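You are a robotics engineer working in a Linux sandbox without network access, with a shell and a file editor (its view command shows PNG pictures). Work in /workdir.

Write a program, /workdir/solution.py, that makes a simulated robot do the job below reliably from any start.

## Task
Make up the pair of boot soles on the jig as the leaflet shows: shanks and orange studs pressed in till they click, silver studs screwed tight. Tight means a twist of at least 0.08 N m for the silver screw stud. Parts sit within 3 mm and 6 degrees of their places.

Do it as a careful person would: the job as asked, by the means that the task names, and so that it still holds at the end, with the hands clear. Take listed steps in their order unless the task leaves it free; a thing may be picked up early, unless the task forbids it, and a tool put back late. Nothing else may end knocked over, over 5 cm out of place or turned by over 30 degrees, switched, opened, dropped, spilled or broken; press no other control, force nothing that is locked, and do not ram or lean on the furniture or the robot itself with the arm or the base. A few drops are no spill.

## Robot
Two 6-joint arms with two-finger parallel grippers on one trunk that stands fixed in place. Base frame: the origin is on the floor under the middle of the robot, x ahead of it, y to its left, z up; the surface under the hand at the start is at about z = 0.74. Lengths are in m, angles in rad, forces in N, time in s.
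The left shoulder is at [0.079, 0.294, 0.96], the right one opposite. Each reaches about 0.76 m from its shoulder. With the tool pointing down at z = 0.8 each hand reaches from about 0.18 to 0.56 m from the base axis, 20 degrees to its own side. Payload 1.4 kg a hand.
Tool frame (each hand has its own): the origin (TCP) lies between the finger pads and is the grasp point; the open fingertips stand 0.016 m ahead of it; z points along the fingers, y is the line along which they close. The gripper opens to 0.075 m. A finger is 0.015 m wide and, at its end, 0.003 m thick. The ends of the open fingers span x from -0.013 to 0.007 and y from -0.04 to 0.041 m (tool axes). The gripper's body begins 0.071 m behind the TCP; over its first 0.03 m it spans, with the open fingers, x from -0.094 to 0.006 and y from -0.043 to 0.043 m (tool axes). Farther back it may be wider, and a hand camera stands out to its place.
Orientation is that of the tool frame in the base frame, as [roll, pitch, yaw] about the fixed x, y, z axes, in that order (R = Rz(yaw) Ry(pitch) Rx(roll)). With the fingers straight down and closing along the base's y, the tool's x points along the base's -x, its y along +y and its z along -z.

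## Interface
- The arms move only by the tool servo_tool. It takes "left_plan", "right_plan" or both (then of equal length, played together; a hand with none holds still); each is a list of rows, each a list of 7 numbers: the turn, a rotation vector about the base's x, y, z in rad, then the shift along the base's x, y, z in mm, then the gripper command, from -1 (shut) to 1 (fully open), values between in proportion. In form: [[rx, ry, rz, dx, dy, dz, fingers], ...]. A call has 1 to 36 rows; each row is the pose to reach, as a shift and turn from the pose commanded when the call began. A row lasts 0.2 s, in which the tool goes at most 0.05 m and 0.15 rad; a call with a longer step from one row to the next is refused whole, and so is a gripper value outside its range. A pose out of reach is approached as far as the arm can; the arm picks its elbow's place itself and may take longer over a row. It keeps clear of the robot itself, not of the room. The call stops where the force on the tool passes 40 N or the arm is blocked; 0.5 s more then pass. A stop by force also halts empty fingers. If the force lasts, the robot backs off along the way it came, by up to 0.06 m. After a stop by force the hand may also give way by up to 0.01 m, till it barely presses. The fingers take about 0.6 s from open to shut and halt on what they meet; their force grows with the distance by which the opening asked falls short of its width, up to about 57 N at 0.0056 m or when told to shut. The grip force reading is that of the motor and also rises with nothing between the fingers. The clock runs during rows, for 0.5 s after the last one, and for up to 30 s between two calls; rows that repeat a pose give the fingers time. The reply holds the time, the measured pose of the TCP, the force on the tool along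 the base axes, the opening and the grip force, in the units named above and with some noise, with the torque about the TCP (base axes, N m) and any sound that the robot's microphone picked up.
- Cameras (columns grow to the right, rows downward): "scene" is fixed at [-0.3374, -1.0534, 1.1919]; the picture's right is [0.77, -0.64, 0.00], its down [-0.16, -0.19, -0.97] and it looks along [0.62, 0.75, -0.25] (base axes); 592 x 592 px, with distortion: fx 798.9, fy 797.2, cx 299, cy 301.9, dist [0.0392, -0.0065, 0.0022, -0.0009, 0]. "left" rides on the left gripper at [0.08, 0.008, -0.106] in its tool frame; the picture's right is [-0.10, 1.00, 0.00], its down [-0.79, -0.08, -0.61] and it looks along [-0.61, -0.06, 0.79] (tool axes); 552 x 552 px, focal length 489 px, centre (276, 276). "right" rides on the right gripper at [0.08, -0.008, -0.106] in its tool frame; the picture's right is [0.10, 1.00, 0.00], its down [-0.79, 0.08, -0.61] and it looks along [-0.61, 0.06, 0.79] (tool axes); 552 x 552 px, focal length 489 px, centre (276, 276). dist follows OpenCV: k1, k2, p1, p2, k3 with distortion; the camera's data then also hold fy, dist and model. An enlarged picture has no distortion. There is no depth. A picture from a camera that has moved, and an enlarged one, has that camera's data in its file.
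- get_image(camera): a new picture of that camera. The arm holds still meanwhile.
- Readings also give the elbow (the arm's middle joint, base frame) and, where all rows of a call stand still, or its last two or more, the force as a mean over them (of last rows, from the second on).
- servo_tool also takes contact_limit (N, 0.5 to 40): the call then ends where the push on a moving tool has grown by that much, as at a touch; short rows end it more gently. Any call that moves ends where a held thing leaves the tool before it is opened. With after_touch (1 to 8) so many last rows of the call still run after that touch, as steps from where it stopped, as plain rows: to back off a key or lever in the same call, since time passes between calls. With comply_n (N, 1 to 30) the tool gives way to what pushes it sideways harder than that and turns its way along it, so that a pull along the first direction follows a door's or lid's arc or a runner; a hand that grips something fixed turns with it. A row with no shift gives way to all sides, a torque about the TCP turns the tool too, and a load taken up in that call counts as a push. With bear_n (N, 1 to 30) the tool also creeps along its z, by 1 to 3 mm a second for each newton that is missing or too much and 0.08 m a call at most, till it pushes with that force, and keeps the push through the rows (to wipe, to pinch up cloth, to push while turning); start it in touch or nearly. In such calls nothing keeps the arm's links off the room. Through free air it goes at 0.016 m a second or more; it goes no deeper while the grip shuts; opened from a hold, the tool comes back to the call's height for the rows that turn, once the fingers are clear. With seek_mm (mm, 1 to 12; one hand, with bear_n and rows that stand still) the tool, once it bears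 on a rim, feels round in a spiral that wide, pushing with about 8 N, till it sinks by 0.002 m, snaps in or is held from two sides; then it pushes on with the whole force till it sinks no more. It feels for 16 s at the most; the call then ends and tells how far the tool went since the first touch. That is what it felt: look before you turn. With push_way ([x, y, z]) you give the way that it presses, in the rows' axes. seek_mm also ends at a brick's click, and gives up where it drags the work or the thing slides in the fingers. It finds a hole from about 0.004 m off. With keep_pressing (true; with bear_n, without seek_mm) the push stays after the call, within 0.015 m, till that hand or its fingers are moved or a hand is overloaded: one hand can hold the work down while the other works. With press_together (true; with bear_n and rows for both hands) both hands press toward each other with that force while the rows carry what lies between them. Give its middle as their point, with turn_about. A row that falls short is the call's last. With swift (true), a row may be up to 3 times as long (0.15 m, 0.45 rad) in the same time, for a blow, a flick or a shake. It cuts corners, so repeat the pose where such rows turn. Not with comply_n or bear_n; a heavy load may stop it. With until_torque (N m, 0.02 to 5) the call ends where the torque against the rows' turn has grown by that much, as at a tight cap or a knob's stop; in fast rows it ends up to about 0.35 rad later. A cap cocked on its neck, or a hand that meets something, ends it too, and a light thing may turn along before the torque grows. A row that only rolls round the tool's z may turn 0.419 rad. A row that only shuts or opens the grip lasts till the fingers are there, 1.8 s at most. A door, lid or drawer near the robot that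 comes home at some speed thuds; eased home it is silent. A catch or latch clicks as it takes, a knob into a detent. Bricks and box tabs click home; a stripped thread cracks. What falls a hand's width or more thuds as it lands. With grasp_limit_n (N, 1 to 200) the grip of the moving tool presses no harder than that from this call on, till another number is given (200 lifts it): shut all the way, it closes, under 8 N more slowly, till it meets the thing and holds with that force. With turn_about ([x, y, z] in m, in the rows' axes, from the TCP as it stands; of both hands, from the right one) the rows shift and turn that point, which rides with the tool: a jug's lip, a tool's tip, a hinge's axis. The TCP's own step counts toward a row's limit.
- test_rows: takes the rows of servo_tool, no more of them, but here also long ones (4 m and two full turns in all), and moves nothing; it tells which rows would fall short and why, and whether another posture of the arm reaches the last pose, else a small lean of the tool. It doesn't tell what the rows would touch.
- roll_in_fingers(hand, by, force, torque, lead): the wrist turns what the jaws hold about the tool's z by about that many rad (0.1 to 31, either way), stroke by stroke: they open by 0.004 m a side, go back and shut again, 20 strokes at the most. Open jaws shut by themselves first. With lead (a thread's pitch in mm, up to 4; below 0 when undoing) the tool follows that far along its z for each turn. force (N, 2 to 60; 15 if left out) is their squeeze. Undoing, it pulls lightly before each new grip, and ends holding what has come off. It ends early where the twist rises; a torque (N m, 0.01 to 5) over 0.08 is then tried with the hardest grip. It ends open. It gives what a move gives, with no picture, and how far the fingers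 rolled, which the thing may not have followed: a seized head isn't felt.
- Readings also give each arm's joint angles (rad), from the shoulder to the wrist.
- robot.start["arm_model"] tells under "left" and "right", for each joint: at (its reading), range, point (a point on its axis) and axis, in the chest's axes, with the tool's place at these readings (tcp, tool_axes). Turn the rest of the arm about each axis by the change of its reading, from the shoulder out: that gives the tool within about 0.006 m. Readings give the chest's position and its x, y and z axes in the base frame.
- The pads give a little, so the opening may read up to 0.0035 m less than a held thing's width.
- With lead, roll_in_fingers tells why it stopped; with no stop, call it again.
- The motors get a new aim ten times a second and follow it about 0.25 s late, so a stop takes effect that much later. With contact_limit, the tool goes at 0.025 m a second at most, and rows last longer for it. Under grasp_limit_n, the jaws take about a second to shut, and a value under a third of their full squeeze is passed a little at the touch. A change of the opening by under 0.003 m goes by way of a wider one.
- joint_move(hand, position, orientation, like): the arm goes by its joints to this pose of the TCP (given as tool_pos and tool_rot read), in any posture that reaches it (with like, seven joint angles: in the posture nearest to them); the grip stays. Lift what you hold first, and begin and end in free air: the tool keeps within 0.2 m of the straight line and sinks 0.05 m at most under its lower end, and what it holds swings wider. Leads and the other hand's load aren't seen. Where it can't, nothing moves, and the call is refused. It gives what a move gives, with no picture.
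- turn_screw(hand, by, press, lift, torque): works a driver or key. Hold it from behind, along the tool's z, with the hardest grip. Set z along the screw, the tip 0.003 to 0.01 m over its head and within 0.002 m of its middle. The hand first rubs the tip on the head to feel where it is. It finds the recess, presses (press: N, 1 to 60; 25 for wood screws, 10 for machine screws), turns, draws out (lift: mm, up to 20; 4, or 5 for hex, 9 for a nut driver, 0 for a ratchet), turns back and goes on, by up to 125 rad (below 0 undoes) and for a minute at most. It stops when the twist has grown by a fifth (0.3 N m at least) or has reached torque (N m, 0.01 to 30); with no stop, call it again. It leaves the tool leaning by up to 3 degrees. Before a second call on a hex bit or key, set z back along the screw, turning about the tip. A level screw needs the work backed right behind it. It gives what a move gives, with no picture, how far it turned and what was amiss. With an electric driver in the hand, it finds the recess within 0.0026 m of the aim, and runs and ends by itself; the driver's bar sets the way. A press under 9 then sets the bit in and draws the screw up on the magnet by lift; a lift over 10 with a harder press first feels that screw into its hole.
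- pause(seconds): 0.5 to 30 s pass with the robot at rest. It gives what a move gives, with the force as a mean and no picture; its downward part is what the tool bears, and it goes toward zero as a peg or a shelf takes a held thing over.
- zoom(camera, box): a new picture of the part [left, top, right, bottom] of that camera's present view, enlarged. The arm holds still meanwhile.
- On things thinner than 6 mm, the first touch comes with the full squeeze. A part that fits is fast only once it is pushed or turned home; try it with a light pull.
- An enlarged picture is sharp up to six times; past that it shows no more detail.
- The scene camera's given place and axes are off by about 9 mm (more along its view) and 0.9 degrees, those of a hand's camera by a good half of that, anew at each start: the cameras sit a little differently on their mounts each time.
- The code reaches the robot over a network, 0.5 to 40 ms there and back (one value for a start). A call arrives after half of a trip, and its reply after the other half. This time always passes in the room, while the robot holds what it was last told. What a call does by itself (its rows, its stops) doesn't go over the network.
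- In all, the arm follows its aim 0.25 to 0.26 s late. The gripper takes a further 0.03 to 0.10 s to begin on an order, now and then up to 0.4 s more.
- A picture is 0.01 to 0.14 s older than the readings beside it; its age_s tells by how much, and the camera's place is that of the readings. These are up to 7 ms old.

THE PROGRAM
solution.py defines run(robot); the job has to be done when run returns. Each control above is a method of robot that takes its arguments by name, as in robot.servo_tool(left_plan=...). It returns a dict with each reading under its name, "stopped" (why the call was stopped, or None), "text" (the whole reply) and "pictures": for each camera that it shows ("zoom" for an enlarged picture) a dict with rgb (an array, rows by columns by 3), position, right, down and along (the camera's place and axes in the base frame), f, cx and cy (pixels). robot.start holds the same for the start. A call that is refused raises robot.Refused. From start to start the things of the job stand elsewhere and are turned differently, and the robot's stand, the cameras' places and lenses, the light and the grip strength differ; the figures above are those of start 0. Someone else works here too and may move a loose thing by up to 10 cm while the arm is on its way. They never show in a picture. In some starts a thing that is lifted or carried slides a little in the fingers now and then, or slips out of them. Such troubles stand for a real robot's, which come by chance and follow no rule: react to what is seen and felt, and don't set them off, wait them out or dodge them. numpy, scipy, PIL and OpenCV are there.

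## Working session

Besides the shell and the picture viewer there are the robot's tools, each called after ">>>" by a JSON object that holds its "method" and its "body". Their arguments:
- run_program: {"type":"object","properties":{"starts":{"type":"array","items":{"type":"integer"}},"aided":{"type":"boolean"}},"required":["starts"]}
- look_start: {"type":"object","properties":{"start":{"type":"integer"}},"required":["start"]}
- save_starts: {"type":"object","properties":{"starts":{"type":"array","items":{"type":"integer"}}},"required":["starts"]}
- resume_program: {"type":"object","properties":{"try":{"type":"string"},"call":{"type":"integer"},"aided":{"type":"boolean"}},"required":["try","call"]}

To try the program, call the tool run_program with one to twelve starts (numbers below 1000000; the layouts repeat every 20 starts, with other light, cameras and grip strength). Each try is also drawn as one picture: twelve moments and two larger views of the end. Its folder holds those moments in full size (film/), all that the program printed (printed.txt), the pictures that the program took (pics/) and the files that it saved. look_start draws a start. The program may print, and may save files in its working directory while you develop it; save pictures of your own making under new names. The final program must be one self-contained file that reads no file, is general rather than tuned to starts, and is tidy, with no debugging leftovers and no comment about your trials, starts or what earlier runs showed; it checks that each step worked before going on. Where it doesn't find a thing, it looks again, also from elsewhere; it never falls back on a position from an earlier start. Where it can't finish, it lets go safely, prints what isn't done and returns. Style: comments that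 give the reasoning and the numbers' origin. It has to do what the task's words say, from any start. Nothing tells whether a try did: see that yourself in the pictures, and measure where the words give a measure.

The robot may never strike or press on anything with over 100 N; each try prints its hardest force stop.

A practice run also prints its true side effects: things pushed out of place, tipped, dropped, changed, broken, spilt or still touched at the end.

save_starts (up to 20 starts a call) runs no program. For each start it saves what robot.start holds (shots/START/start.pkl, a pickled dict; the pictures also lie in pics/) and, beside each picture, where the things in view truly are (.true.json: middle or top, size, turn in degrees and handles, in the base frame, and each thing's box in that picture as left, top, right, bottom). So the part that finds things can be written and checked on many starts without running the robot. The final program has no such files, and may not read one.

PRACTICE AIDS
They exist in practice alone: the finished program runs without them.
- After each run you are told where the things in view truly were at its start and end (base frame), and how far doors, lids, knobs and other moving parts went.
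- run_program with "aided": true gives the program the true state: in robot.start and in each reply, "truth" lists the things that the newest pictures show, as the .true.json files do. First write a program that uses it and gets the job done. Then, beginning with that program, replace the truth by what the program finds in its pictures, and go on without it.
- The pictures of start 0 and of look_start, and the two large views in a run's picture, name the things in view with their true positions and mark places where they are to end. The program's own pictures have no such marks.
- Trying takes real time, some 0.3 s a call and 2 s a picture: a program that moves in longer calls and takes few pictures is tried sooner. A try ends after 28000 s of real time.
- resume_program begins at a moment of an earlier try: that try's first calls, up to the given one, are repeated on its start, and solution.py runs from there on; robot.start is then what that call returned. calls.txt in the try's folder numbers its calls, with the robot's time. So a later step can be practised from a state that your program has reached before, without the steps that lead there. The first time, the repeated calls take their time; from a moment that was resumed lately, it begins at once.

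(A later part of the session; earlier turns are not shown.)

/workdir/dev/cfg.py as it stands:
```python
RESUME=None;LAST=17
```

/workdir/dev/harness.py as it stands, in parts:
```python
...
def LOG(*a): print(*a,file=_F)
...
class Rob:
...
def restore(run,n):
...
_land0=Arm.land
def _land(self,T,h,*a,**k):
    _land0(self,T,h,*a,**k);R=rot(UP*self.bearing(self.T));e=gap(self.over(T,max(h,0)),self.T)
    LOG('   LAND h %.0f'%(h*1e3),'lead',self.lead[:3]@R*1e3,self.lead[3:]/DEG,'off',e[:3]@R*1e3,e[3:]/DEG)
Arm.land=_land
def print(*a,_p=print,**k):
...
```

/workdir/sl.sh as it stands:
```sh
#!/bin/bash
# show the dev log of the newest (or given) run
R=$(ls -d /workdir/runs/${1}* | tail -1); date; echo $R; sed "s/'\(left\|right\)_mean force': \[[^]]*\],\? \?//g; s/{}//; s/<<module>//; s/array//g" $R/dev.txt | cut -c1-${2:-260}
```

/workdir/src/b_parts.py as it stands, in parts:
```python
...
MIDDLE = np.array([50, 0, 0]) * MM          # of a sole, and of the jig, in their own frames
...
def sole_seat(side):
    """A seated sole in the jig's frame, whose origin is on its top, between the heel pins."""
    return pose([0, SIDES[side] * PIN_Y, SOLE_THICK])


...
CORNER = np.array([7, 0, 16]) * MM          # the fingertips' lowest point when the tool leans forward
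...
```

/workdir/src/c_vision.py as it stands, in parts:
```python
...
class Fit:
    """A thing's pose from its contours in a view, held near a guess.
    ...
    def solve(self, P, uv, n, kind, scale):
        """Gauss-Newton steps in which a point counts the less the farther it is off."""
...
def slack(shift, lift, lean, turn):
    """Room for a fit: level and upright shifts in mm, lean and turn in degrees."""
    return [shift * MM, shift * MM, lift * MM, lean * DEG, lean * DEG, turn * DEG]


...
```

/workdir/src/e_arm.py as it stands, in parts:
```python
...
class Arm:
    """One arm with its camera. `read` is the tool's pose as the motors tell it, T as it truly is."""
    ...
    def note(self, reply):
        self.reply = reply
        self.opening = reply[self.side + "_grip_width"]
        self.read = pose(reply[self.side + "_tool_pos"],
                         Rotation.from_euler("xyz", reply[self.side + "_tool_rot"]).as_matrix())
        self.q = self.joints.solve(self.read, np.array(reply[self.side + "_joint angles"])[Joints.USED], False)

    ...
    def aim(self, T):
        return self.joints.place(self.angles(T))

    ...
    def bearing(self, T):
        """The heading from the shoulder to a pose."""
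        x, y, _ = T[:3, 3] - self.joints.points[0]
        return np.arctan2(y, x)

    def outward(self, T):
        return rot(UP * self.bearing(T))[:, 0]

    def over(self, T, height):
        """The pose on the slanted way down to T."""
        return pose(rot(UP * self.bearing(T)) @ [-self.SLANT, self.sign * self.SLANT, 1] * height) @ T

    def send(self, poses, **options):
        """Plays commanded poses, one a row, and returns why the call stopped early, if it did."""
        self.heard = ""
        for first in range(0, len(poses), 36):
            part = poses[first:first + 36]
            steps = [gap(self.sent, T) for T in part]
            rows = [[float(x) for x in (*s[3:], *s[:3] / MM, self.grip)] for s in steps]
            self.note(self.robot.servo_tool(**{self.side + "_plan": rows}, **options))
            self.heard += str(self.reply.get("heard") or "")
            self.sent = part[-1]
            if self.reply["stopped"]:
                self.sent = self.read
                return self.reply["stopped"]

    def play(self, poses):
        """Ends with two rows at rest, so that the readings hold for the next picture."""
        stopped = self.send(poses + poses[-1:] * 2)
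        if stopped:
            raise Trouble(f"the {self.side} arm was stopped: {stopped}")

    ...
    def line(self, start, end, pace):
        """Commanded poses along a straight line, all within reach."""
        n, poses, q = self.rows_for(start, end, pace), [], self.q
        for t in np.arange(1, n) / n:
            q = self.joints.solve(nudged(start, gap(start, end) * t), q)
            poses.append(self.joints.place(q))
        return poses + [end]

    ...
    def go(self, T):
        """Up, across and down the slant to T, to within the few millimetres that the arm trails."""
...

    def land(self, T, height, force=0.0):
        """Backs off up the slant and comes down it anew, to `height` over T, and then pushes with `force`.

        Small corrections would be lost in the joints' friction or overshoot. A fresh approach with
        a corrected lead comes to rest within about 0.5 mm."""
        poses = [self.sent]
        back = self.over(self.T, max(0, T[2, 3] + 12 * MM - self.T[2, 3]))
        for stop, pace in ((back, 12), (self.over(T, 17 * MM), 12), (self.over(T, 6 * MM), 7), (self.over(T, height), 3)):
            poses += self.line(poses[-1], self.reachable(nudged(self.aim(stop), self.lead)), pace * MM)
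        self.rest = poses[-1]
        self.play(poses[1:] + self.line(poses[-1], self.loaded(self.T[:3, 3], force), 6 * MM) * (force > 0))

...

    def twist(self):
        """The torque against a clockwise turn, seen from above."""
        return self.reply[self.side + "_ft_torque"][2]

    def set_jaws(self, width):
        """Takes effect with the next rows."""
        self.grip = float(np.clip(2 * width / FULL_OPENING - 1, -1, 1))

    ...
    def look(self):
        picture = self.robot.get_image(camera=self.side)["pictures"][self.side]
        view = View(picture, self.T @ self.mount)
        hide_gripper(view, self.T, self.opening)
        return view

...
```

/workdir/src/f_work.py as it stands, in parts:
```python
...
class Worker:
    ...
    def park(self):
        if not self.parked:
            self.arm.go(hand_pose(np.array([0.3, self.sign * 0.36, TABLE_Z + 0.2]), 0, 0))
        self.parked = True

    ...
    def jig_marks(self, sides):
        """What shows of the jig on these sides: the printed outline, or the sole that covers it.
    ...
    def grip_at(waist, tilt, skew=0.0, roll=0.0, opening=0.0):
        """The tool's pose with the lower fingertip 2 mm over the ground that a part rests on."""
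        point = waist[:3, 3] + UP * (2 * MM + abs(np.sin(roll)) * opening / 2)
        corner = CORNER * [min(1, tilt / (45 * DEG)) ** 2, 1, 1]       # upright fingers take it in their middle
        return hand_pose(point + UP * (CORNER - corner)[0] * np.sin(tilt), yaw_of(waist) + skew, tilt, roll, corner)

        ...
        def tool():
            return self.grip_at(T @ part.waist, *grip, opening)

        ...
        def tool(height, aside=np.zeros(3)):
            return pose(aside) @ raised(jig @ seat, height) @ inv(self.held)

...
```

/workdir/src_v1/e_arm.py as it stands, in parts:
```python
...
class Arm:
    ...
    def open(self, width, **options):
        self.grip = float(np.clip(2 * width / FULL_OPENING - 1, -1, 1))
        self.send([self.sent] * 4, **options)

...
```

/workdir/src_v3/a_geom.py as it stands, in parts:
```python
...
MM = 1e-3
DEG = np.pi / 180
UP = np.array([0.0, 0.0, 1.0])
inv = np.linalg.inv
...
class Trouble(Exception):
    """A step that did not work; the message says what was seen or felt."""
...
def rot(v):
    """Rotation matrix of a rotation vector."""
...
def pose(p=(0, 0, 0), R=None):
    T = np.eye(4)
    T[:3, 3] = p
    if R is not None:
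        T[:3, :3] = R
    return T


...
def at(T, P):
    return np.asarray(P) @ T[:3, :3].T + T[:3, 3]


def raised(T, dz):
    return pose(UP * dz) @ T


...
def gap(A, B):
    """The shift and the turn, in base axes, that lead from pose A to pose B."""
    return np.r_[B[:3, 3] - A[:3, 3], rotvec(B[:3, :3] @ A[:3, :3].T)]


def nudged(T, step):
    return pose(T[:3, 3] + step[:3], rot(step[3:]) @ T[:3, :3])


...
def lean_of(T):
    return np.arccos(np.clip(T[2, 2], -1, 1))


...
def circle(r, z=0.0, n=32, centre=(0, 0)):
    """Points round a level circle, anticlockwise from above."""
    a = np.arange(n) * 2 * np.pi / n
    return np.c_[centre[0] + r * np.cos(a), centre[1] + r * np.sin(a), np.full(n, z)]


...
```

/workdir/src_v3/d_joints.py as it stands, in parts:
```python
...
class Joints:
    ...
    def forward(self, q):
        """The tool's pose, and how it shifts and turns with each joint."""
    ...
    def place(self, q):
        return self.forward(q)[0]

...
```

```bash
cd /workdir; ./sl.sh 023_start2 250 | awk '/===== 12 /,/===== 13 /' | head -70;  ./sl.sh 023_start1 250 | awk '/===== 10 /,/===== 11 /' | head -60
```

```text
===== 12 right orange stud 03:45:04
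#266 t=476.2  right go<take<once  (18, ([-117.5, -244.0, 10.7])) -> [532.0 -298.4 793.9] F [-2.1, 0.4, 1.1] M [-0.01, 0.02, 0.04] w 0.0327 0.0   2.9s
#267 pic 101 right ['take', 'once'] 1.1s
   fit see share 1.00 n 71 x [-1.1 -0.1 -0.3 0.0 0.0 -0.1 -0.6] doubt [0.9 0.1 0.5 0.3 0.3 2.0] T [544.1 -293.8 752.2] [0.0 0.0 12.2]
#268 t=478.6  right creep<take<once  (9, ([7.1, 5.9, -18.2])) -> [540.5 -291.7 777.4] F [-2.4, 0.0, -0.1] M [0.01, 0.02, 0.0] w 0.0327 0.0   1.6s
   CREEP take way [7.1 5.9 -18.2] [0.0 -0.2 -0.2] off [1.5 0.7 1.7] [0.2 -0.0 0.3]
#269 pic 102 right ['take', 'once'] 1.0s
   fit see share 1.00 n 77 x [-0.0 -0.3 -0.3 -0.0 0.0 -0.1 -0.8] doubt [1.0 0.1 0.4 0.3 0.3 2.0] T [544.1 -294.1 752.2] [-0.0 0.0 12.1]
#270 t=480.3  right creep<take<once  (5, ([0.0, 0.6, -6.8])) -> [543.3 -291.7 772.4] F [0.4, 1.0, 1.4] M [-0.03, 0.01, 0.05] w 0.0327 0.1   1.1s
   CREEP take way [0.1 0.6 -6.8] [-0.2 0.0 -0.4] off [2.7 -0.6 1.8] [0.1 -0.6 0.2]
#271 t=481.6  right jaws<take<once  (3, ([0.0, 0.0, 0.0])) -> [543.5 -291.8 772.7] F [-1.6, -0.1, 3.8] M [-0.05, -0.04, 0.02] w 0.0135 50.9   1.6s
#272 t=486.3  right go<enter<press_in  (20, ([63.9, 272.2, 33.7])) -> [605.2 -19.7 804.3] F [-2.4, -1.6, 0.1] M [0.02, 0.01, -0.01] w 0.0135 50.5   5.2s
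#273 pic 103 right ['see_work', 'enter'] 1.1s
   fit see_held share 1.00 n 55 x [0.9 0.2 0.1 3.9 0.2 0.0 -0.7 -0.3] doubt [1.0 0.1 0.4 0.8 1.6 1.5] T [609.6 -23.4 781.9] [3.9 0.9 27.6]
   fit see_held share 1.00 n 56 x [1.4 0.0 -0.6 0.7 0.8 0.1 -0.2 -0.2] doubt [1.5 0.1 0.6 0.7 1.7 2.9] T [610.8 -22.6 781.3] [4.4 1.8 27.7]
   fit see_held share 1.00 n 56 x [0.6 0.0 -0.2 0.0 0.3 0.0 -0.1 -0.2] doubt [1.5 0.1 0.6 0.7 1.7 2.9] T [611.3 -22.3 781.0] [4.4 2.1 27.8]
   fit see_jig share 0.87 n 174 x [-0.5 0.3 0.4 0.1 0.2 0.2 -0.0 0.1 0.2 -0.4] doubt [0.2 0.1 0.2 0.1 0.1 0.1] T [510.6 12.2 751.3] [0.3 -0.1 -0.1]
#274 t=488.9  right land<enter<press_in  (8, ([0.6, 6.4, -12.2])) -> [606.0 -13.6 793.4] F [-2.0, -1.7, -0.1] M [0.0, 0.0, 0.01] w 0.0135 50.7   2.8s
   LAND h 3 lead [1.3 0.4 -2.5] [-0.1 -0.0 -0.1] off [0.1 -0.3 1.3] [0.1 0.1 -0.3]
#275 t=490.2  right press<enter<press_in  (4, ([-8.0, -4.1, -13.9])) -> [604.6 -14.2 789.2] F [-1.0, -1.6, 2.5] M [-0.02, 0.06, 0.01] w 0.0135 51.1   2.7s
#276 pic 104 right ['see_work', 'enter'] 1.0s
   fit see_held share 0.77 n 43 x [0.5 0.1 0.0 0.8 -2.5 -0.0 -0.3 -0.5] doubt [1.0 0.1 0.4 0.8 1.8 1.5] T [609.7 -19.7 767.5] [1.4 -1.8 27.3]
   fit see_jig share 0.80 n 151 x [-0.5 -0.4 -0.4 -0.1 0.1 0.0 -0.0 -0.0 0.1 -0.4] doubt [0.2 0.1 0.2 0.1 0.1 0.1] T [510.1 11.8 751.1] [0.1 0.1 -0.1]
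   MISS orange stud [[-5.5, -4.5, 7.8]] lean [1.7 -1.5 -0.4] held [9.3 0.2 18.6] tilt 36.8
#277 t=493.6  right land<enter<press_in  (13, ([2.5, 7.3, -2.0])) -> [609.9 -5.4 789.3] F [0.2, -0.3, 2.3] M [-0.05, 0.01, 0.0] w 0.0135 50.9   8.2s
   LAND h -2 lead [1.2 0.7 -3.6] [-0.1 -0.1 0.1] off [4.7 0.6 -0.1] [0.2 -0.9 0.3]
#278 pic 105 right ['see_work', 'enter'] 1.7s
   fit see_held share 0.85 n 47 x [-0.1 -0.1 -0.2 -1.1 1.4 0.0 -0.3 -0.1] doubt [1.0 0.1 0.5 0.7 1.6 1.5] T [616.4 -10.7 766.6] [-1.3 0.2 28.0]
   fit see_jig share 0.84 n 153 x [0.2 -0.3 0.0 0.1 -0.0 -0.1 -0.0 -0.0 -0.0 -0.6] doubt [0.2 0.1 0.1 0.1 0.1 0.1] T [510.4 11.5 751.1] [0.2 0.0 -0.2]
   MISS orange stud [[5.0, 0.9, 6.7]] lean [-1.5 -0.2 0.4] held [8.5 0.2 20.5] tilt 35.7
   MISS orange stud [[5.0, 0.9, 6.7]] lean [-1.5 -0.2 0.4] held [8.5 0.2 20.5] tilt 35.7
#279 t=497.2  right land<enter<press_in  (14, ([-2.3, -2.4, 0.2])) -> [605.3 -8.9 784.1] F [2.4, 0.8, 2.0] M [-0.03, 0.03, -0.01] w 0.0135 50.8   7.4s
   LAND h -2 lead [-1.6 0.4 -3.6] [-0.1 -0.1 -0.1] off [-0.7 0.3 -5.5] [-0.1 -0.2 -0.1]
#280 pic 106 right ['see_work', 'enter'] 1.0s
   fit see_held share 0.67 n 36 x [0.3 0.1 0.0 0.2 0.2 0.0 -0.3 0.0] doubt [1.1 0.1 0.4 1.2 1.9 1.5] T [611.8 -13.8 761.5] [0.1 0.0 27.5]
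   fit see_held share 0.67 n 36 x [0.6 0.0 -0.2 0.0 0.0 -0.0 -0.2 0.0] doubt [1.8 0.2 0.7 1.4 2.3 2.9] T [612.3 -13.5 761.2] [0.2 0.1 27.5]
   fit see_held share 0.67 n 37 x [0.4 0.1 -0.1 0.2 -0.0 -0.1 -0.1 -0.0] doubt [1.9 0.2 0.7 1.4 2.4 2.9] T [612.6 -13.3 761.1] [0.4 0.1 27.4]
   fit see_held share 0.67 n 37 x [0.2 0.0 -0.1 0.1 -0.1 -0.0 -0.1 0.0] doubt [1.9 0.2 0.7 1.4 2.4 2.9] T [612.8 -13.1 761.0] [0.5 0.0 27.4]
   fit see_held share 0.67 n 37 x [0.2 -0.0 -0.1 -0.3 -0.3 -0.1 -0.1 -0.0] doubt [1.9 0.2 0.7 1.4 2.5 2.9] T [613.0 -13.1 760.9] [0.3 -0.3 27.3]
   fit see_jig share 0.80 n 123 x [0.2 0.3 0.4 -0.1 -0.0 0.1 -0.0 0.0 -0.0 -0.3] doubt [0.2 0.1 0.2 0.1 0.1 0.1] T [510.5 11.7 751.4] [0.1 0.0 -0.1]
   MISS orange stud [[-0.9, 0.1, 1.3]] lean [0.3 -0.3 -0.4] held [8.3 0.3 20.4] tilt 36.2
#281 t=499.1  right press<press_in<once  (5, ([-14.8, -7.7, -23.5])) -> [604.5 -8.7 781.8] F [0.1, 0.2, 3.4] M [0.08, 0.02, 0.03] w 0.0135 51.2  {'heard': 'snap'} 4.9s
   TEXT ['heard: snap']
#282 t=500.9  right press<press_in<once  (6, ([20.6, 10.7, 33.7])) -> [604.6 -9.1 783.3] F [-1.1, -1.4, -0.2] M [0.07, -0.02, 0.01] w 0.0135 50.4   4.4s
#283 t=502.2  right jaws<let_go<press_in  (3, ([0.0, 0.0, 0.0])) -> [604.6 -9.1 783.5] F [-0.6, -0.3, 0.4] M [0.01, -0.01, 0.01] w 0.0276 0.1   1.5s
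CHECKPOINT orange stud 283
===== 13 right orange stud 03:45:57
===== 10 right orange stud 03:43:14
#245 t=429.8  left go<park<use  (22, ([-302.5, 257.0, 153.7])) -> [306.3 355.1 942.4] F [-0.3, 0.2, 0.7] M [0.0, 0.04, -0.02] w 0.0264 0.1   5.2s
#246 t=433.7  right go<take<once  (16, ([183.6, 72.4, -153.5])) -> [474.8 -289.0 787.1] F [-0.8, -0.2, 1.1] M [0.01, -0.01, 0.01] w 0.033 0.1   3.8s
#247 pic 97 right ['take', 'once'] 1.1s
   fit see share 1.00 n 67 x [-3.5 -0.7 -0.6 0.0 0.0 -0.1 -0.9] doubt [1.4 0.1 0.4 0.3 0.3 2.0] T [489.8 -279.1 751.9] [0.0 0.0 24.2]
#248 t=436.2  right creep<take<once  (9, ([3.9, 1.9, -17.7])) -> [479.6 -287.9 769.6] F [-0.7, 0.1, 0.5] M [0.02, -0.02, 0.02] w 0.033 0.1   2.6s
   CREEP take way [4.0 1.8 -17.7] [-0.1 -0.5 -0.2] off [0.8 -0.8 0.3] [-0.2 -0.1 -0.1]
#249 pic 98 right ['take', 'once'] 1.0s
   fit see share 0.79 n 55 x [-1.6 -0.3 -0.7 0.0 -0.0 0.1 -1.0] doubt [1.8 0.1 0.3 0.3 0.3 2.0] T [488.5 -280.0 751.8] [0.0 -0.0 24.3]
#250 t=437.6  right creep<take<once  (4, ([-0.7, 1.4, -5.3])) -> [481.3 -287.6 766.6] F [1.1, 0.1, 1.0] M [-0.05, 0.01, -0.01] w 0.033 0.0   1.5s
   CREEP take way [-0.7 1.5 -5.3] [0.2 0.1 0.2] off [2.3 -1.2 2.4] [0.1 -0.9 -0.1]
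#251 t=438.9  right jaws<take<once  (3, ([0.0, 0.0, 0.0])) -> [480.5 -286.8 766.1] F [-0.9, 1.2, 1.7] M [-0.02, -0.01, 0.0] w 0.0128 56.2   2.3s
#252 t=443.8  right go<enter<press_in  (21, ([172.8, 261.5, 30.8])) -> [653.1 -25.9 798.2] F [-1.6, -1.6, 0.2] M [-0.03, 0.03, 0.04] w 0.0127 56.0   7.4s
#253 pic 99 right ['see_work', 'enter'] 1.6s
   fit see_held share 0.69 n 34 x [0.4 0.1 0.4 2.2 -0.0 -0.0 -0.5 -0.8] doubt [1.1 0.1 0.3 1.1 1.9 1.5] T [660.7 -18.4 783.0] [2.3 0.6 25.9]
   fit see_held share 0.90 n 46 x [3.2 0.1 -1.3 1.1 4.9 -0.2 -0.8 -0.8] doubt [2.0 0.1 0.3 1.0 1.8 3.0] T [663.5 -16.9 781.8] [2.3 5.6 25.8]
   fit see_held share 1.00 n 50 x [3.2 0.2 -0.2 0.1 -0.2 -0.0 -0.5 -0.7] doubt [1.8 0.1 0.2 1.0 1.8 3.0] T [666.3 -15.3 781.3] [2.5 5.4 25.8]
   fit see_held share 1.00 n 51 x [2.1 0.1 -0.2 -0.1 -0.3 0.0 -0.2 -0.6] doubt [1.8 0.1 0.2 0.8 1.7 3.0] T [668.1 -14.3 780.9] [2.5 5.1 25.8]
   fit see_held share 1.00 n 50 x [1.1 0.1 -0.1 0.0 0.1 -0.0 -0.1 -0.5] doubt [1.8 0.1 0.2 0.8 1.8 3.0] T [669.1 -13.7 780.7] [2.5 5.2 25.8]
   fit see_jig share 0.87 n 262 x [-0.1 0.9 0.6 -0.1 0.2 0.1 -0.0 0.1 0.1 -0.6] doubt [0.2 0.1 0.1 0.1 0.1 0.1] T [515.4 21.6 751.7] [0.0 -0.0 0.2]
#254 t=446.3  right land<enter<press_in  (8, ([-0.5, 5.6, -12.6])) -> [653.6 -20.7 787.9] F [-0.9, 0.3, 0.4] M [0.01, 0.04, 0.01] w 0.0127 56.6   3.6s
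   LAND h 3 lead [-0.1 0.4 -3.3] [0.0 -0.4 -0.2] off [0.6 -0.8 2.3] [0.4 -0.5 -0.2]
#255 t=447.7  right press<enter<press_in  (4, ([-9.7, -4.5, -18.0])) -> [652.2 -21.2 782.2] F [-0.4, -0.6, 1.8] M [0.0, 0.01, -0.01] w 0.0127 55.9   3.4s
#256 pic 100 right ['see_work', 'enter'] 1.0s
   fit see_held share 0.75 n 39 x [0.6 0.0 -0.5 0.4 1.3 -0.0 -1.1 -0.9] doubt [1.2 0.1 0.1 0.9 1.6 1.5] T [661.6 -14.4 766.8] [0.1 1.6 25.5]
   fit see_jig share 0.75 n 193 x [-0.1 -0.9 -0.6 -0.1 0.1 0.1 -0.0 -0.2 0.7 -0.5] doubt [0.4 0.1 0.2 0.1 0.1 0.1] T [515.3 20.5 751.2] [-0.1 0.1 0.4]
   MISS orange stud [[-5.0, -4.4, 6.9]] lean [-0.2 1.5 -0.4] held [11.2 -0.0 17.8] tilt 51.8
#257 t=451.2  right land<enter<press_in  (14, ([5.1, 8.1, -2.8])) -> [657.1 -13.4 781.2] F [-2.0, -0.9, 1.9] M [-0.04, 0.03, 0.04] w 0.0127 55.9   8.9s
   LAND h -2 lead [-0.6 1.0 -5.2] [-0.3 0.1 -0.0] off [2.1 0.3 -0.8] [-0.2 -0.4 -0.2]
#258 pic 101 right ['see_work', 'enter'] 1.0s
   fit see_held share 0.79 n 42 x [0.7 0.0 -0.1 0.2 0.1 0.0 -1.1 -1.0] doubt [1.1 0.1 0.2 1.0 2.4 1.5] T [666.0 -7.1 766.2] [-0.1 -0.2 25.7]
   fit see_jig share 0.71 n 174 x [-0.5 0.4 -0.3 0.0 0.1 0.1 -0.0 -0.2 0.3 -0.5] doubt [0.3 0.1 0.2 0.1 0.1 0.1] T [514.9 20.8 751.0] [-0.1 0.1 0.5]
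   MISS orange stud [[2.2, -0.5, 6.6]] lean [-0.0 -0.3 -0.3] held [11.8 -0.1 16.8] tilt 53.5
   MISS orange stud [[2.2, -0.5, 6.6]] lean [-0.0 -0.3 -0.3] held [11.8 -0.1 16.8] tilt 53.5
#259 t=454.7  right land<enter<press_in  (14, ([-1.6, -0.1, -0.6])) -> [656.1 -13.1 781.5] F [-1.5, -1.7, 2.4] M [0.0, 0.06, 0.04] w 0.0127 55.8   9.1s
   LAND h -2 lead [-1.8 0.9 -5.2] [-0.3 0.1 0.1] off [1.4 0.3 -0.2] [-0.1 -0.5 -0.0]
#260 pic 102 right ['see_work', 'enter'] 1.0s
   fit see_held share 0.79 n 42 x [0.7 0.1 -0.1 0.1 -0.0 0.0 -1.1 -1.0] doubt [1.1 0.1 0.2 0.9 2.4 1.5] T [665.0 -6.7 766.5] [-0.2 -0.3 26.0]
   fit see_jig share 0.71 n 180 x [0.1 -0.2 -0.0 0.1 -0.1 0.1 -0.0 -0.2 0.4 -0.5] doubt [0.3 0.1 0.2 0.1 0.1 0.1] T [515.0 20.5 750.8] [0.0 0.0 0.6]
   MISS orange stud [[1.4, 0.2, 6.7]] lean [-0.1 -0.3 -0.1] held [11.8 -0.0 16.8] tilt 53.6
   MISS orange stud [[1.4, 0.2, 6.7]] lean [-0.1 -0.3 -0.1] held [11.8 -0.0 16.8] tilt 53.6
#261 t=458.5  right land<enter<press_in  (14, ([-0.6, -0.5, 0.1])) -> [654.7 -13.2 781.5] F [-1.8, -1.8, 2.8] M [-0.05, 0.02, 0.02] w 0.0126 55.8   9.2s
   LAND h -2 lead [-2.6 0.7 -5.2] [-0.3 0.1 0.1] off [-0.0 0.9 -0.3] [-0.3 -0.4 -0.1]
#262 pic 103 right ['see_work', 'enter'] 1.0s
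   fit see_held share 0.75 n 40 x [0.7 0.1 -0.1 0.1 0.1 0.0 -1.1 -0.9] doubt [1.1 0.1 0.2 1.0 2.4 1.5] T [663.6 -6.9 766.4] [-0.3 -0.2 26.0]
   fit see_jig share 0.70 n 179 x [0.1 0.1 0.1 -0.1 0.1 -0.1 -0.0 -0.1 0.4 -0.4] doubt [0.3 0.1 0.2 0.1 0.1 0.1] T [515.1 20.7 751.0] [-0.0 0.1 0.5]
   MISS orange stud [[-0.0, 0.8, 6.7]] lean [-0.2 -0.3 -0.0] held [11.9 0.0 16.8] tilt 53.6
   MISS orange stud [[-0.0, 0.8, 6.7]] lean [-0.2 -0.3 -0.0] held [11.9 0.0 16.8] tilt 53.6
#263 t=462.1  right land<enter<press_in  (14, ([-0.8, -1.0, 0.1])) -> [654.5 -14.2 781.4] F [-0.7, 0.1, 1.9] M [-0.02, 0.05, 0.03] w 0.0126 56.4   8.4s
   LAND h -2 lead [-2.6 0.2 -5.2] [-0.3 0.1 0.2] off [0.5 0.1 -0.4] [-0.1 -0.5 0.1]
#264 pic 104 right ['see_work', 'enter'] 1.0s
   fit see_held share 0.75 n 40 x [0.7 0.1 -0.1 0.1 -0.0 0.0 -1.1 -1.0] doubt [1.1 0.1 0.2 1.0 2.5 1.5] T [663.4 -7.8 766.4] [-0.1 -0.4 26.2]
   fit see_jig share 0.74 n 180 x [-0.2 -0.2 -0.0 0.0 0.0 0.0 -0.0 -0.2 0.5 -0.5] doubt [0.3 0.1 0.2 0.1 0.1 0.1] T [514.9 20.5 751.0] [-0.0 0.1 0.6]
   MISS orange stud [[-0.4, 0.1, 6.7]] lean [0.0 -0.5 0.1] held [11.9 0.1 16.8] tilt 53.8
   MISS orange stud [[-0.4, 0.1, 6.7]] lean [0.0 -0.5 0.1] held [11.9 0.1 16.8] tilt 53.8
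#265 t=465.7  right land<enter<press_in  (14, ([-0.4, -0.4, -0.0])) -> [654.2 -14.7 781.4] F [-0.1, -1.1, 2.1] M [-0.04, 0.01, 0.03] w 0.0126 55.9   7.9s
   LAND h -2 lead [-2.9 0.1 -5.2] [-0.3 0.1 0.1] off [0.2 -0.2 -0.4] [0.0 -0.7 0.1]
#266 pic 105 right ['see_work', 'enter'] 1.0s
   fit see_held share 0.74 n 39 x [0.7 0.1 -0.1 0.5 0.1 0.0 -1.2 -0.9] doubt [1.1 0.1 0.2 1.0 2.4 1.5] T [663.2 -8.3 766.3] [0.3 -0.4 26.2]
   fit see_held share 0.83 n 44 x [2.7 0.1 -0.2 0.3 0.5 0.0 -0.8 -0.9] doubt [2.1 0.1 0.1 0.8 1.7 2.9] T [665.6 -7.0 766.2] [0.5 0.2 26.3]
```

```bash
cd /workdir; rm -rf src_v4; cp -r src src_v4; python3 - <<'E'
import re
def sub(f,a,b):
    s=open(f).read(); assert s.count(a)==1,(f,a,s.count(a)); open(f,'w').write(s.replace(a,b))
# ---- arm
f='src/e_arm.py'
s=open(f).read()
i=s.index('    def land(self');j=s.index('    def twist(self')
s=s[:i]+'''    def land(self, T):
        """Backs off up the slant and comes down it anew, to rest at T, in the air. Returns the miss.

        Small corrections would be lost in the joints' friction or overshoot. A fresh approach with
        a corrected lead comes to rest within about 0.5 mm, and 1 mm in height."""
        poses = [self.sent]
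        back = self.over(self.T, max(0, T[2, 3] + 12 * MM - self.T[2, 3]))
        for stop, pace in ((back, 12), (self.over(T, 17 * MM), 12), (self.over(T, 6 * MM), 7), (T, 3)):
            poses += self.line(poses[-1], self.reachable(nudged(self.aim(stop), self.lead)), pace * MM)
        self.rest = poses[-1]
        self.play(poses[1:])
        miss = gap(self.T, T)
        self.lead = self.lead + 0.6 * miss
        return miss[:3]

    def reachable(self, command):
        return self.joints.place(self.joints.solve(command, self.q))

    def creep(self, T):
        """Straight to a pose close by. The command keeps the lead that it has over the tool."""
        self.rest = self.reachable(nudged(self.sent, gap(self.T, T)))
        self.play(self.line(self.sent, self.rest, 3 * MM))

    def loaded(self, point, force):
        """The command that puts this force on a point, beyond what the command `rest` does.

        A command that simply lies lower would send so soft an arm skating outward. Instead each
        joint's command leads by just the torque that the force needs, over its stiffness."""
        torques = self.joints.forward(self.q)[1].T @ np.r_[force, np.cross(point - self.T[:3, 3], force)]
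        return self.joints.place(self.joints.solve(self.rest, self.q, False) + torques / self.STIFFNESS)

    def press(self, point, force, stir=0.0):
        """Pushes down at a point. Friction alone can hold a part on a chamfer; a sideways force
        `stir` that goes once round lets it slip in."""
        down, poses = -UP * force, [self.sent]
        ring = list(circle(stir, n=6) @ rot(UP * self.bearing(self.T)).T + down) if stir else []
        for load in [down] + ring + ring[:1] + [down] * bool(stir):
            poses += self.line(poses[-1], self.loaded(point, load), 15 * MM)
        return self.send(poses[1:] + poses[-1:] * 2)

    def fingertips(self):
        """Their lowest point."""
        tips = at(self.T, [CORNER * [a, 1, 1] + [0, b * self.opening / 2, 0] for a in (1, -1) for b in (1, -1)])
        return tips[np.argmin(tips[:, 2])]

'''+s[j:]
open(f,'w').write(s)
sub(f,'''            self.note(self.robot.servo_tool(**{self.side + "_plan": rows}, **options))
''','''            try:
                self.note(self.robot.servo_tool(**{self.side + "_plan": rows}, **options))
            except self.robot.Refused as refusal:
                raise Trouble(f"the {self.side} arm refused a move: {refusal}")
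''')
# ---- harness
f='dev/harness.py'
s=open(f).read()
i=s.index('def _land(self');j=s.index('Arm.land=_land')
s=s[:i]+'''def _land(self,T):
    m=_land0(self,T);R=rot(UP*self.bearing(self.T));e=gap(T,self.T)
    LOG('   LAND lead',self.lead[:3]@R*1e3,self.lead[3:]/DEG,'off',e[:3]@R*1e3,e[3:]/DEG);return m
_press0=Arm.press
def _press(self,*a,**k):
    T=self.T;out=_press0(self,*a,**k);R=rot(UP*self.bearing(T));e=gap(T,self.T)
    LOG('   PRESS',a[1:],k,'moved',e[:3]@R*1e3,e[3:]/DEG);return out
Arm.press=_press
'''+s[j:]
open(f,'w').write(s)
E
cat > dev/e14.py <<'E'
def run(robot):
    global ROB
    ROB=Rob(robot,RESUME[1]);W=restore(*RESUME)
    for s in('left','right'):
        W['left' if s=='right' else 'right'].park();w=W[s];w.parked=False;arm=w.arm
        seat=w.jig@sole_seat(s);arm.set_jaws(33*MM)
        for tilt in(13,25,35,45):
            for force in (2,):
                T=w.grip_at(seat@pose([-25*MM,0,0]),tilt*DEG)
                arm.go(arm.over(T,15*MM));arm.land(raised(T,1*MM));arm.press(arm.fingertips(),force)
                for k in range(2):
                    fit=Fit(arm.look(),w.jig_marks([s]),w.jig,slack(3,2,1,1),MIDDLE,20)
                    S=inv(fit.T@sole_seat(s))@arm.T
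                    LOG('TOUCH',s,tilt,force+2*k,'corners',[round(at(S,CORNER+[0,b*arm.opening/2,0])[2]*1e3,2) for b in(1,-1)],'tilt',180-lean_of(S)/DEG,'belief',(arm.fingertips()[2]-seat[2,3])*1e3)
                    if not k: arm.press(arm.fingertips(),4)
                arm.press(arm.fingertips(),0)
E
echo "RESUME=('023_start2',77);LAST=17" > dev/cfg.py; ./build.sh dev/harness.py dev/cfg.py dev/e14.py
```

```text
1355 solution.py
```

>>> {"method": "resume_program", "body": {"try": "023_start2", "call": 77}}

```text
start 2: the program ran to its end; ended at 225 s after 57 calls; force stops 0; side effects: sole left is still touched; picture: runs/024_start2/film.png
truly, at the start (base frame, m): left boot sole middle [0.557, 0.375, 0.757], turned -85.0 degrees; right boot sole middle [0.561, -0.442, 0.757], turned -87.0 degrees; yellow clamp bar middle [0.658, -0.322, 0.758], turned -89.0 degrees; black shank middle [0.612, 0.253, 0.754], turned 7.0 degrees; orange stud middle [0.521, 0.216, 0.756], turned -83.0 degrees; orange stud middle [0.515, 0.266, 0.756], turned -83.0 degrees; orange stud middle [0.566, 0.222, 0.756], turned -83.0 degrees; orange stud middle [0.56, 0.271, 0.756], turned -83.0 degrees; silver screw stud middle [0.476, 0.211, 0.757], turned -83.0 degrees; silver screw stud middle [0.47, 0.26, 0.757], turned -83.0 degrees; black shank middle [0.598, -0.313, 0.754], turned 1.0 degrees; orange stud middle [0.502, -0.291, 0.756], turned -89.0 degrees; orange stud middle [0.504, -0.341, 0.756], turned -89.0 degrees; orange stud middle [0.547, -0.29, 0.756], turned -89.0 degrees; orange stud middle [0.549, -0.34, 0.756], turned -89.0 degrees; silver screw stud middle [0.457, -0.292, 0.757], turned -89.0 degrees
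truly, at the end (base frame, m): left boot sole middle [0.321, 0.355, 0.913], turned -104.0 degrees; right boot sole middle [0.567, -0.039, 0.756], turned -90.0 degrees; yellow clamp bar middle [0.658, -0.322, 0.758], turned -89.0 degrees; black shank middle [0.612, 0.253, 0.754], turned 7.0 degrees; orange stud middle [0.521, 0.216, 0.756], turned -83.0 degrees; orange stud middle [0.515, 0.266, 0.756], turned -83.0 degrees; orange stud middle [0.566, 0.222, 0.756], turned -83.0 degrees; orange stud middle [0.56, 0.271, 0.756], turned -83.0 degrees; silver screw stud middle [0.476, 0.211, 0.757], turned -83.0 degrees; black shank middle [0.598, -0.313, 0.754], turned 1.0 degrees; orange stud middle [0.502, -0.291, 0.756], turned -89.0 degrees; orange stud middle [0.504, -0.341, 0.756], turned -89.0 degrees; orange stud middle [0.547, -0.29, 0.756], turned -89.0 degrees; orange stud middle [0.549, -0.34, 0.756], turned -89.0 degrees; silver screw stud middle [0.457, -0.292, 0.757], turned -89.0 degrees; silver screw stud middle [0.459, -0.342, 0.757], turned -89.0 degrees
```

```bash
cd /workdir; grep -E "TOUCH|PRESS|LAND" runs/024_start2/dev.txt | tail -28
```

```text
TOUCH left 45 2 corners [np.float64(13.1), np.float64(11.21)] tilt 44.99982755807139 belief 8.862872817776646
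   PRESS (4,) {} moved [-0.2 -0.6 -0.3] [0.1 -0.0 -0.4]
TOUCH left 45 4 corners [np.float64(12.22), np.float64(10.52)] tilt 44.81504264810559 belief 8.507518840465522
   PRESS (0,) {} moved [0.9 0.2 1.0] [-0.1 -0.3 0.0]
   LAND lead [1.4 0.4 -3.0] [-0.3 -0.3 -0.3] off [1.1 -0.5 2.5] [0.2 -0.3 0.1]
   PRESS (2,) {} moved [-0.7 0.1 -4.5] [-0.6 0.3 -0.4]
TOUCH right 13 2 corners [np.float64(0.67), np.float64(0.89)] tilt 12.991659614415966 belief 0.8411428808839938
   PRESS (4,) {} moved [-0.1 -0.2 -0.4] [0.0 0.0 -0.0]
TOUCH right 13 4 corners [np.float64(0.61), np.float64(0.83)] tilt 12.996201027594822 belief 0.44491654470857345
   PRESS (0,) {} moved [0.3 0.1 0.8] [0.2 -0.3 -0.0]
   LAND lead [1.3 0.6 -2.4] [-0.2 -0.1 -0.3] off [1.1 -0.9 0.8] [-0.1 -0.2 -0.0]
   PRESS (2,) {} moved [-1.5 0.4 -3.0] [-0.2 0.5 0.1]
TOUCH right 25 2 corners [np.float64(0.86), np.float64(1.12)] tilt 24.6107809221418 belief 0.5949877423094829
   PRESS (4,) {} moved [-0.4 -0.0 -0.3] [-0.3 0.0 -0.0]
TOUCH right 25 4 corners [np.float64(0.89), np.float64(1.3)] tilt 24.72403707455399 belief 0.22787562573733933
   PRESS (0,) {} moved [2.2 0.7 1.4] [0.1 -0.4 -0.3]
   LAND lead [1.7 1.0 -1.8] [0.2 -0.2 -0.3] off [-0.2 0.0 0.9] [0.2 -0.1 0.1]
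   PRESS (2,) {} moved [-1.3 0.4 -3.4] [-0.2 0.4 -0.2]
TOUCH right 35 2 corners [np.float64(1.15), np.float64(1.13)] tilt 34.70872854677526 belief 0.34144838975969094
   PRESS (4,) {} moved [-0.1 0.2 -0.2] [-0.0 0.1 -0.0]
TOUCH right 35 4 corners [np.float64(1.09), np.float64(1.13)] tilt 34.703878218654296 belief 0.14552277433799166
   PRESS (0,) {} moved [3.2 -0.1 2.4] [0.3 -0.5 -0.2]
   LAND lead [2.2 0.3 -0.7] [0.1 -0.4 -0.1] off [-1.0 0.7 0.7] [0.1 0.1 -0.1]
   PRESS (2,) {} moved [-1.2 -0.6 -3.2] [-0.2 0.3 -0.0]
TOUCH right 45 2 corners [np.float64(1.16), np.float64(1.24)] tilt 44.536294967722625 belief 0.34053183231197437
   PRESS (4,) {} moved [-0.3 0.4 -0.4] [-0.3 0.0 0.1]
TOUCH right 45 4 corners [np.float64(1.17), np.float64(1.42)] tilt 44.618660548739115 belief -0.12756578116135397
   PRESS (0,) {} moved [2.4 -0.5 1.8] [0.4 -0.5 -0.2]
```

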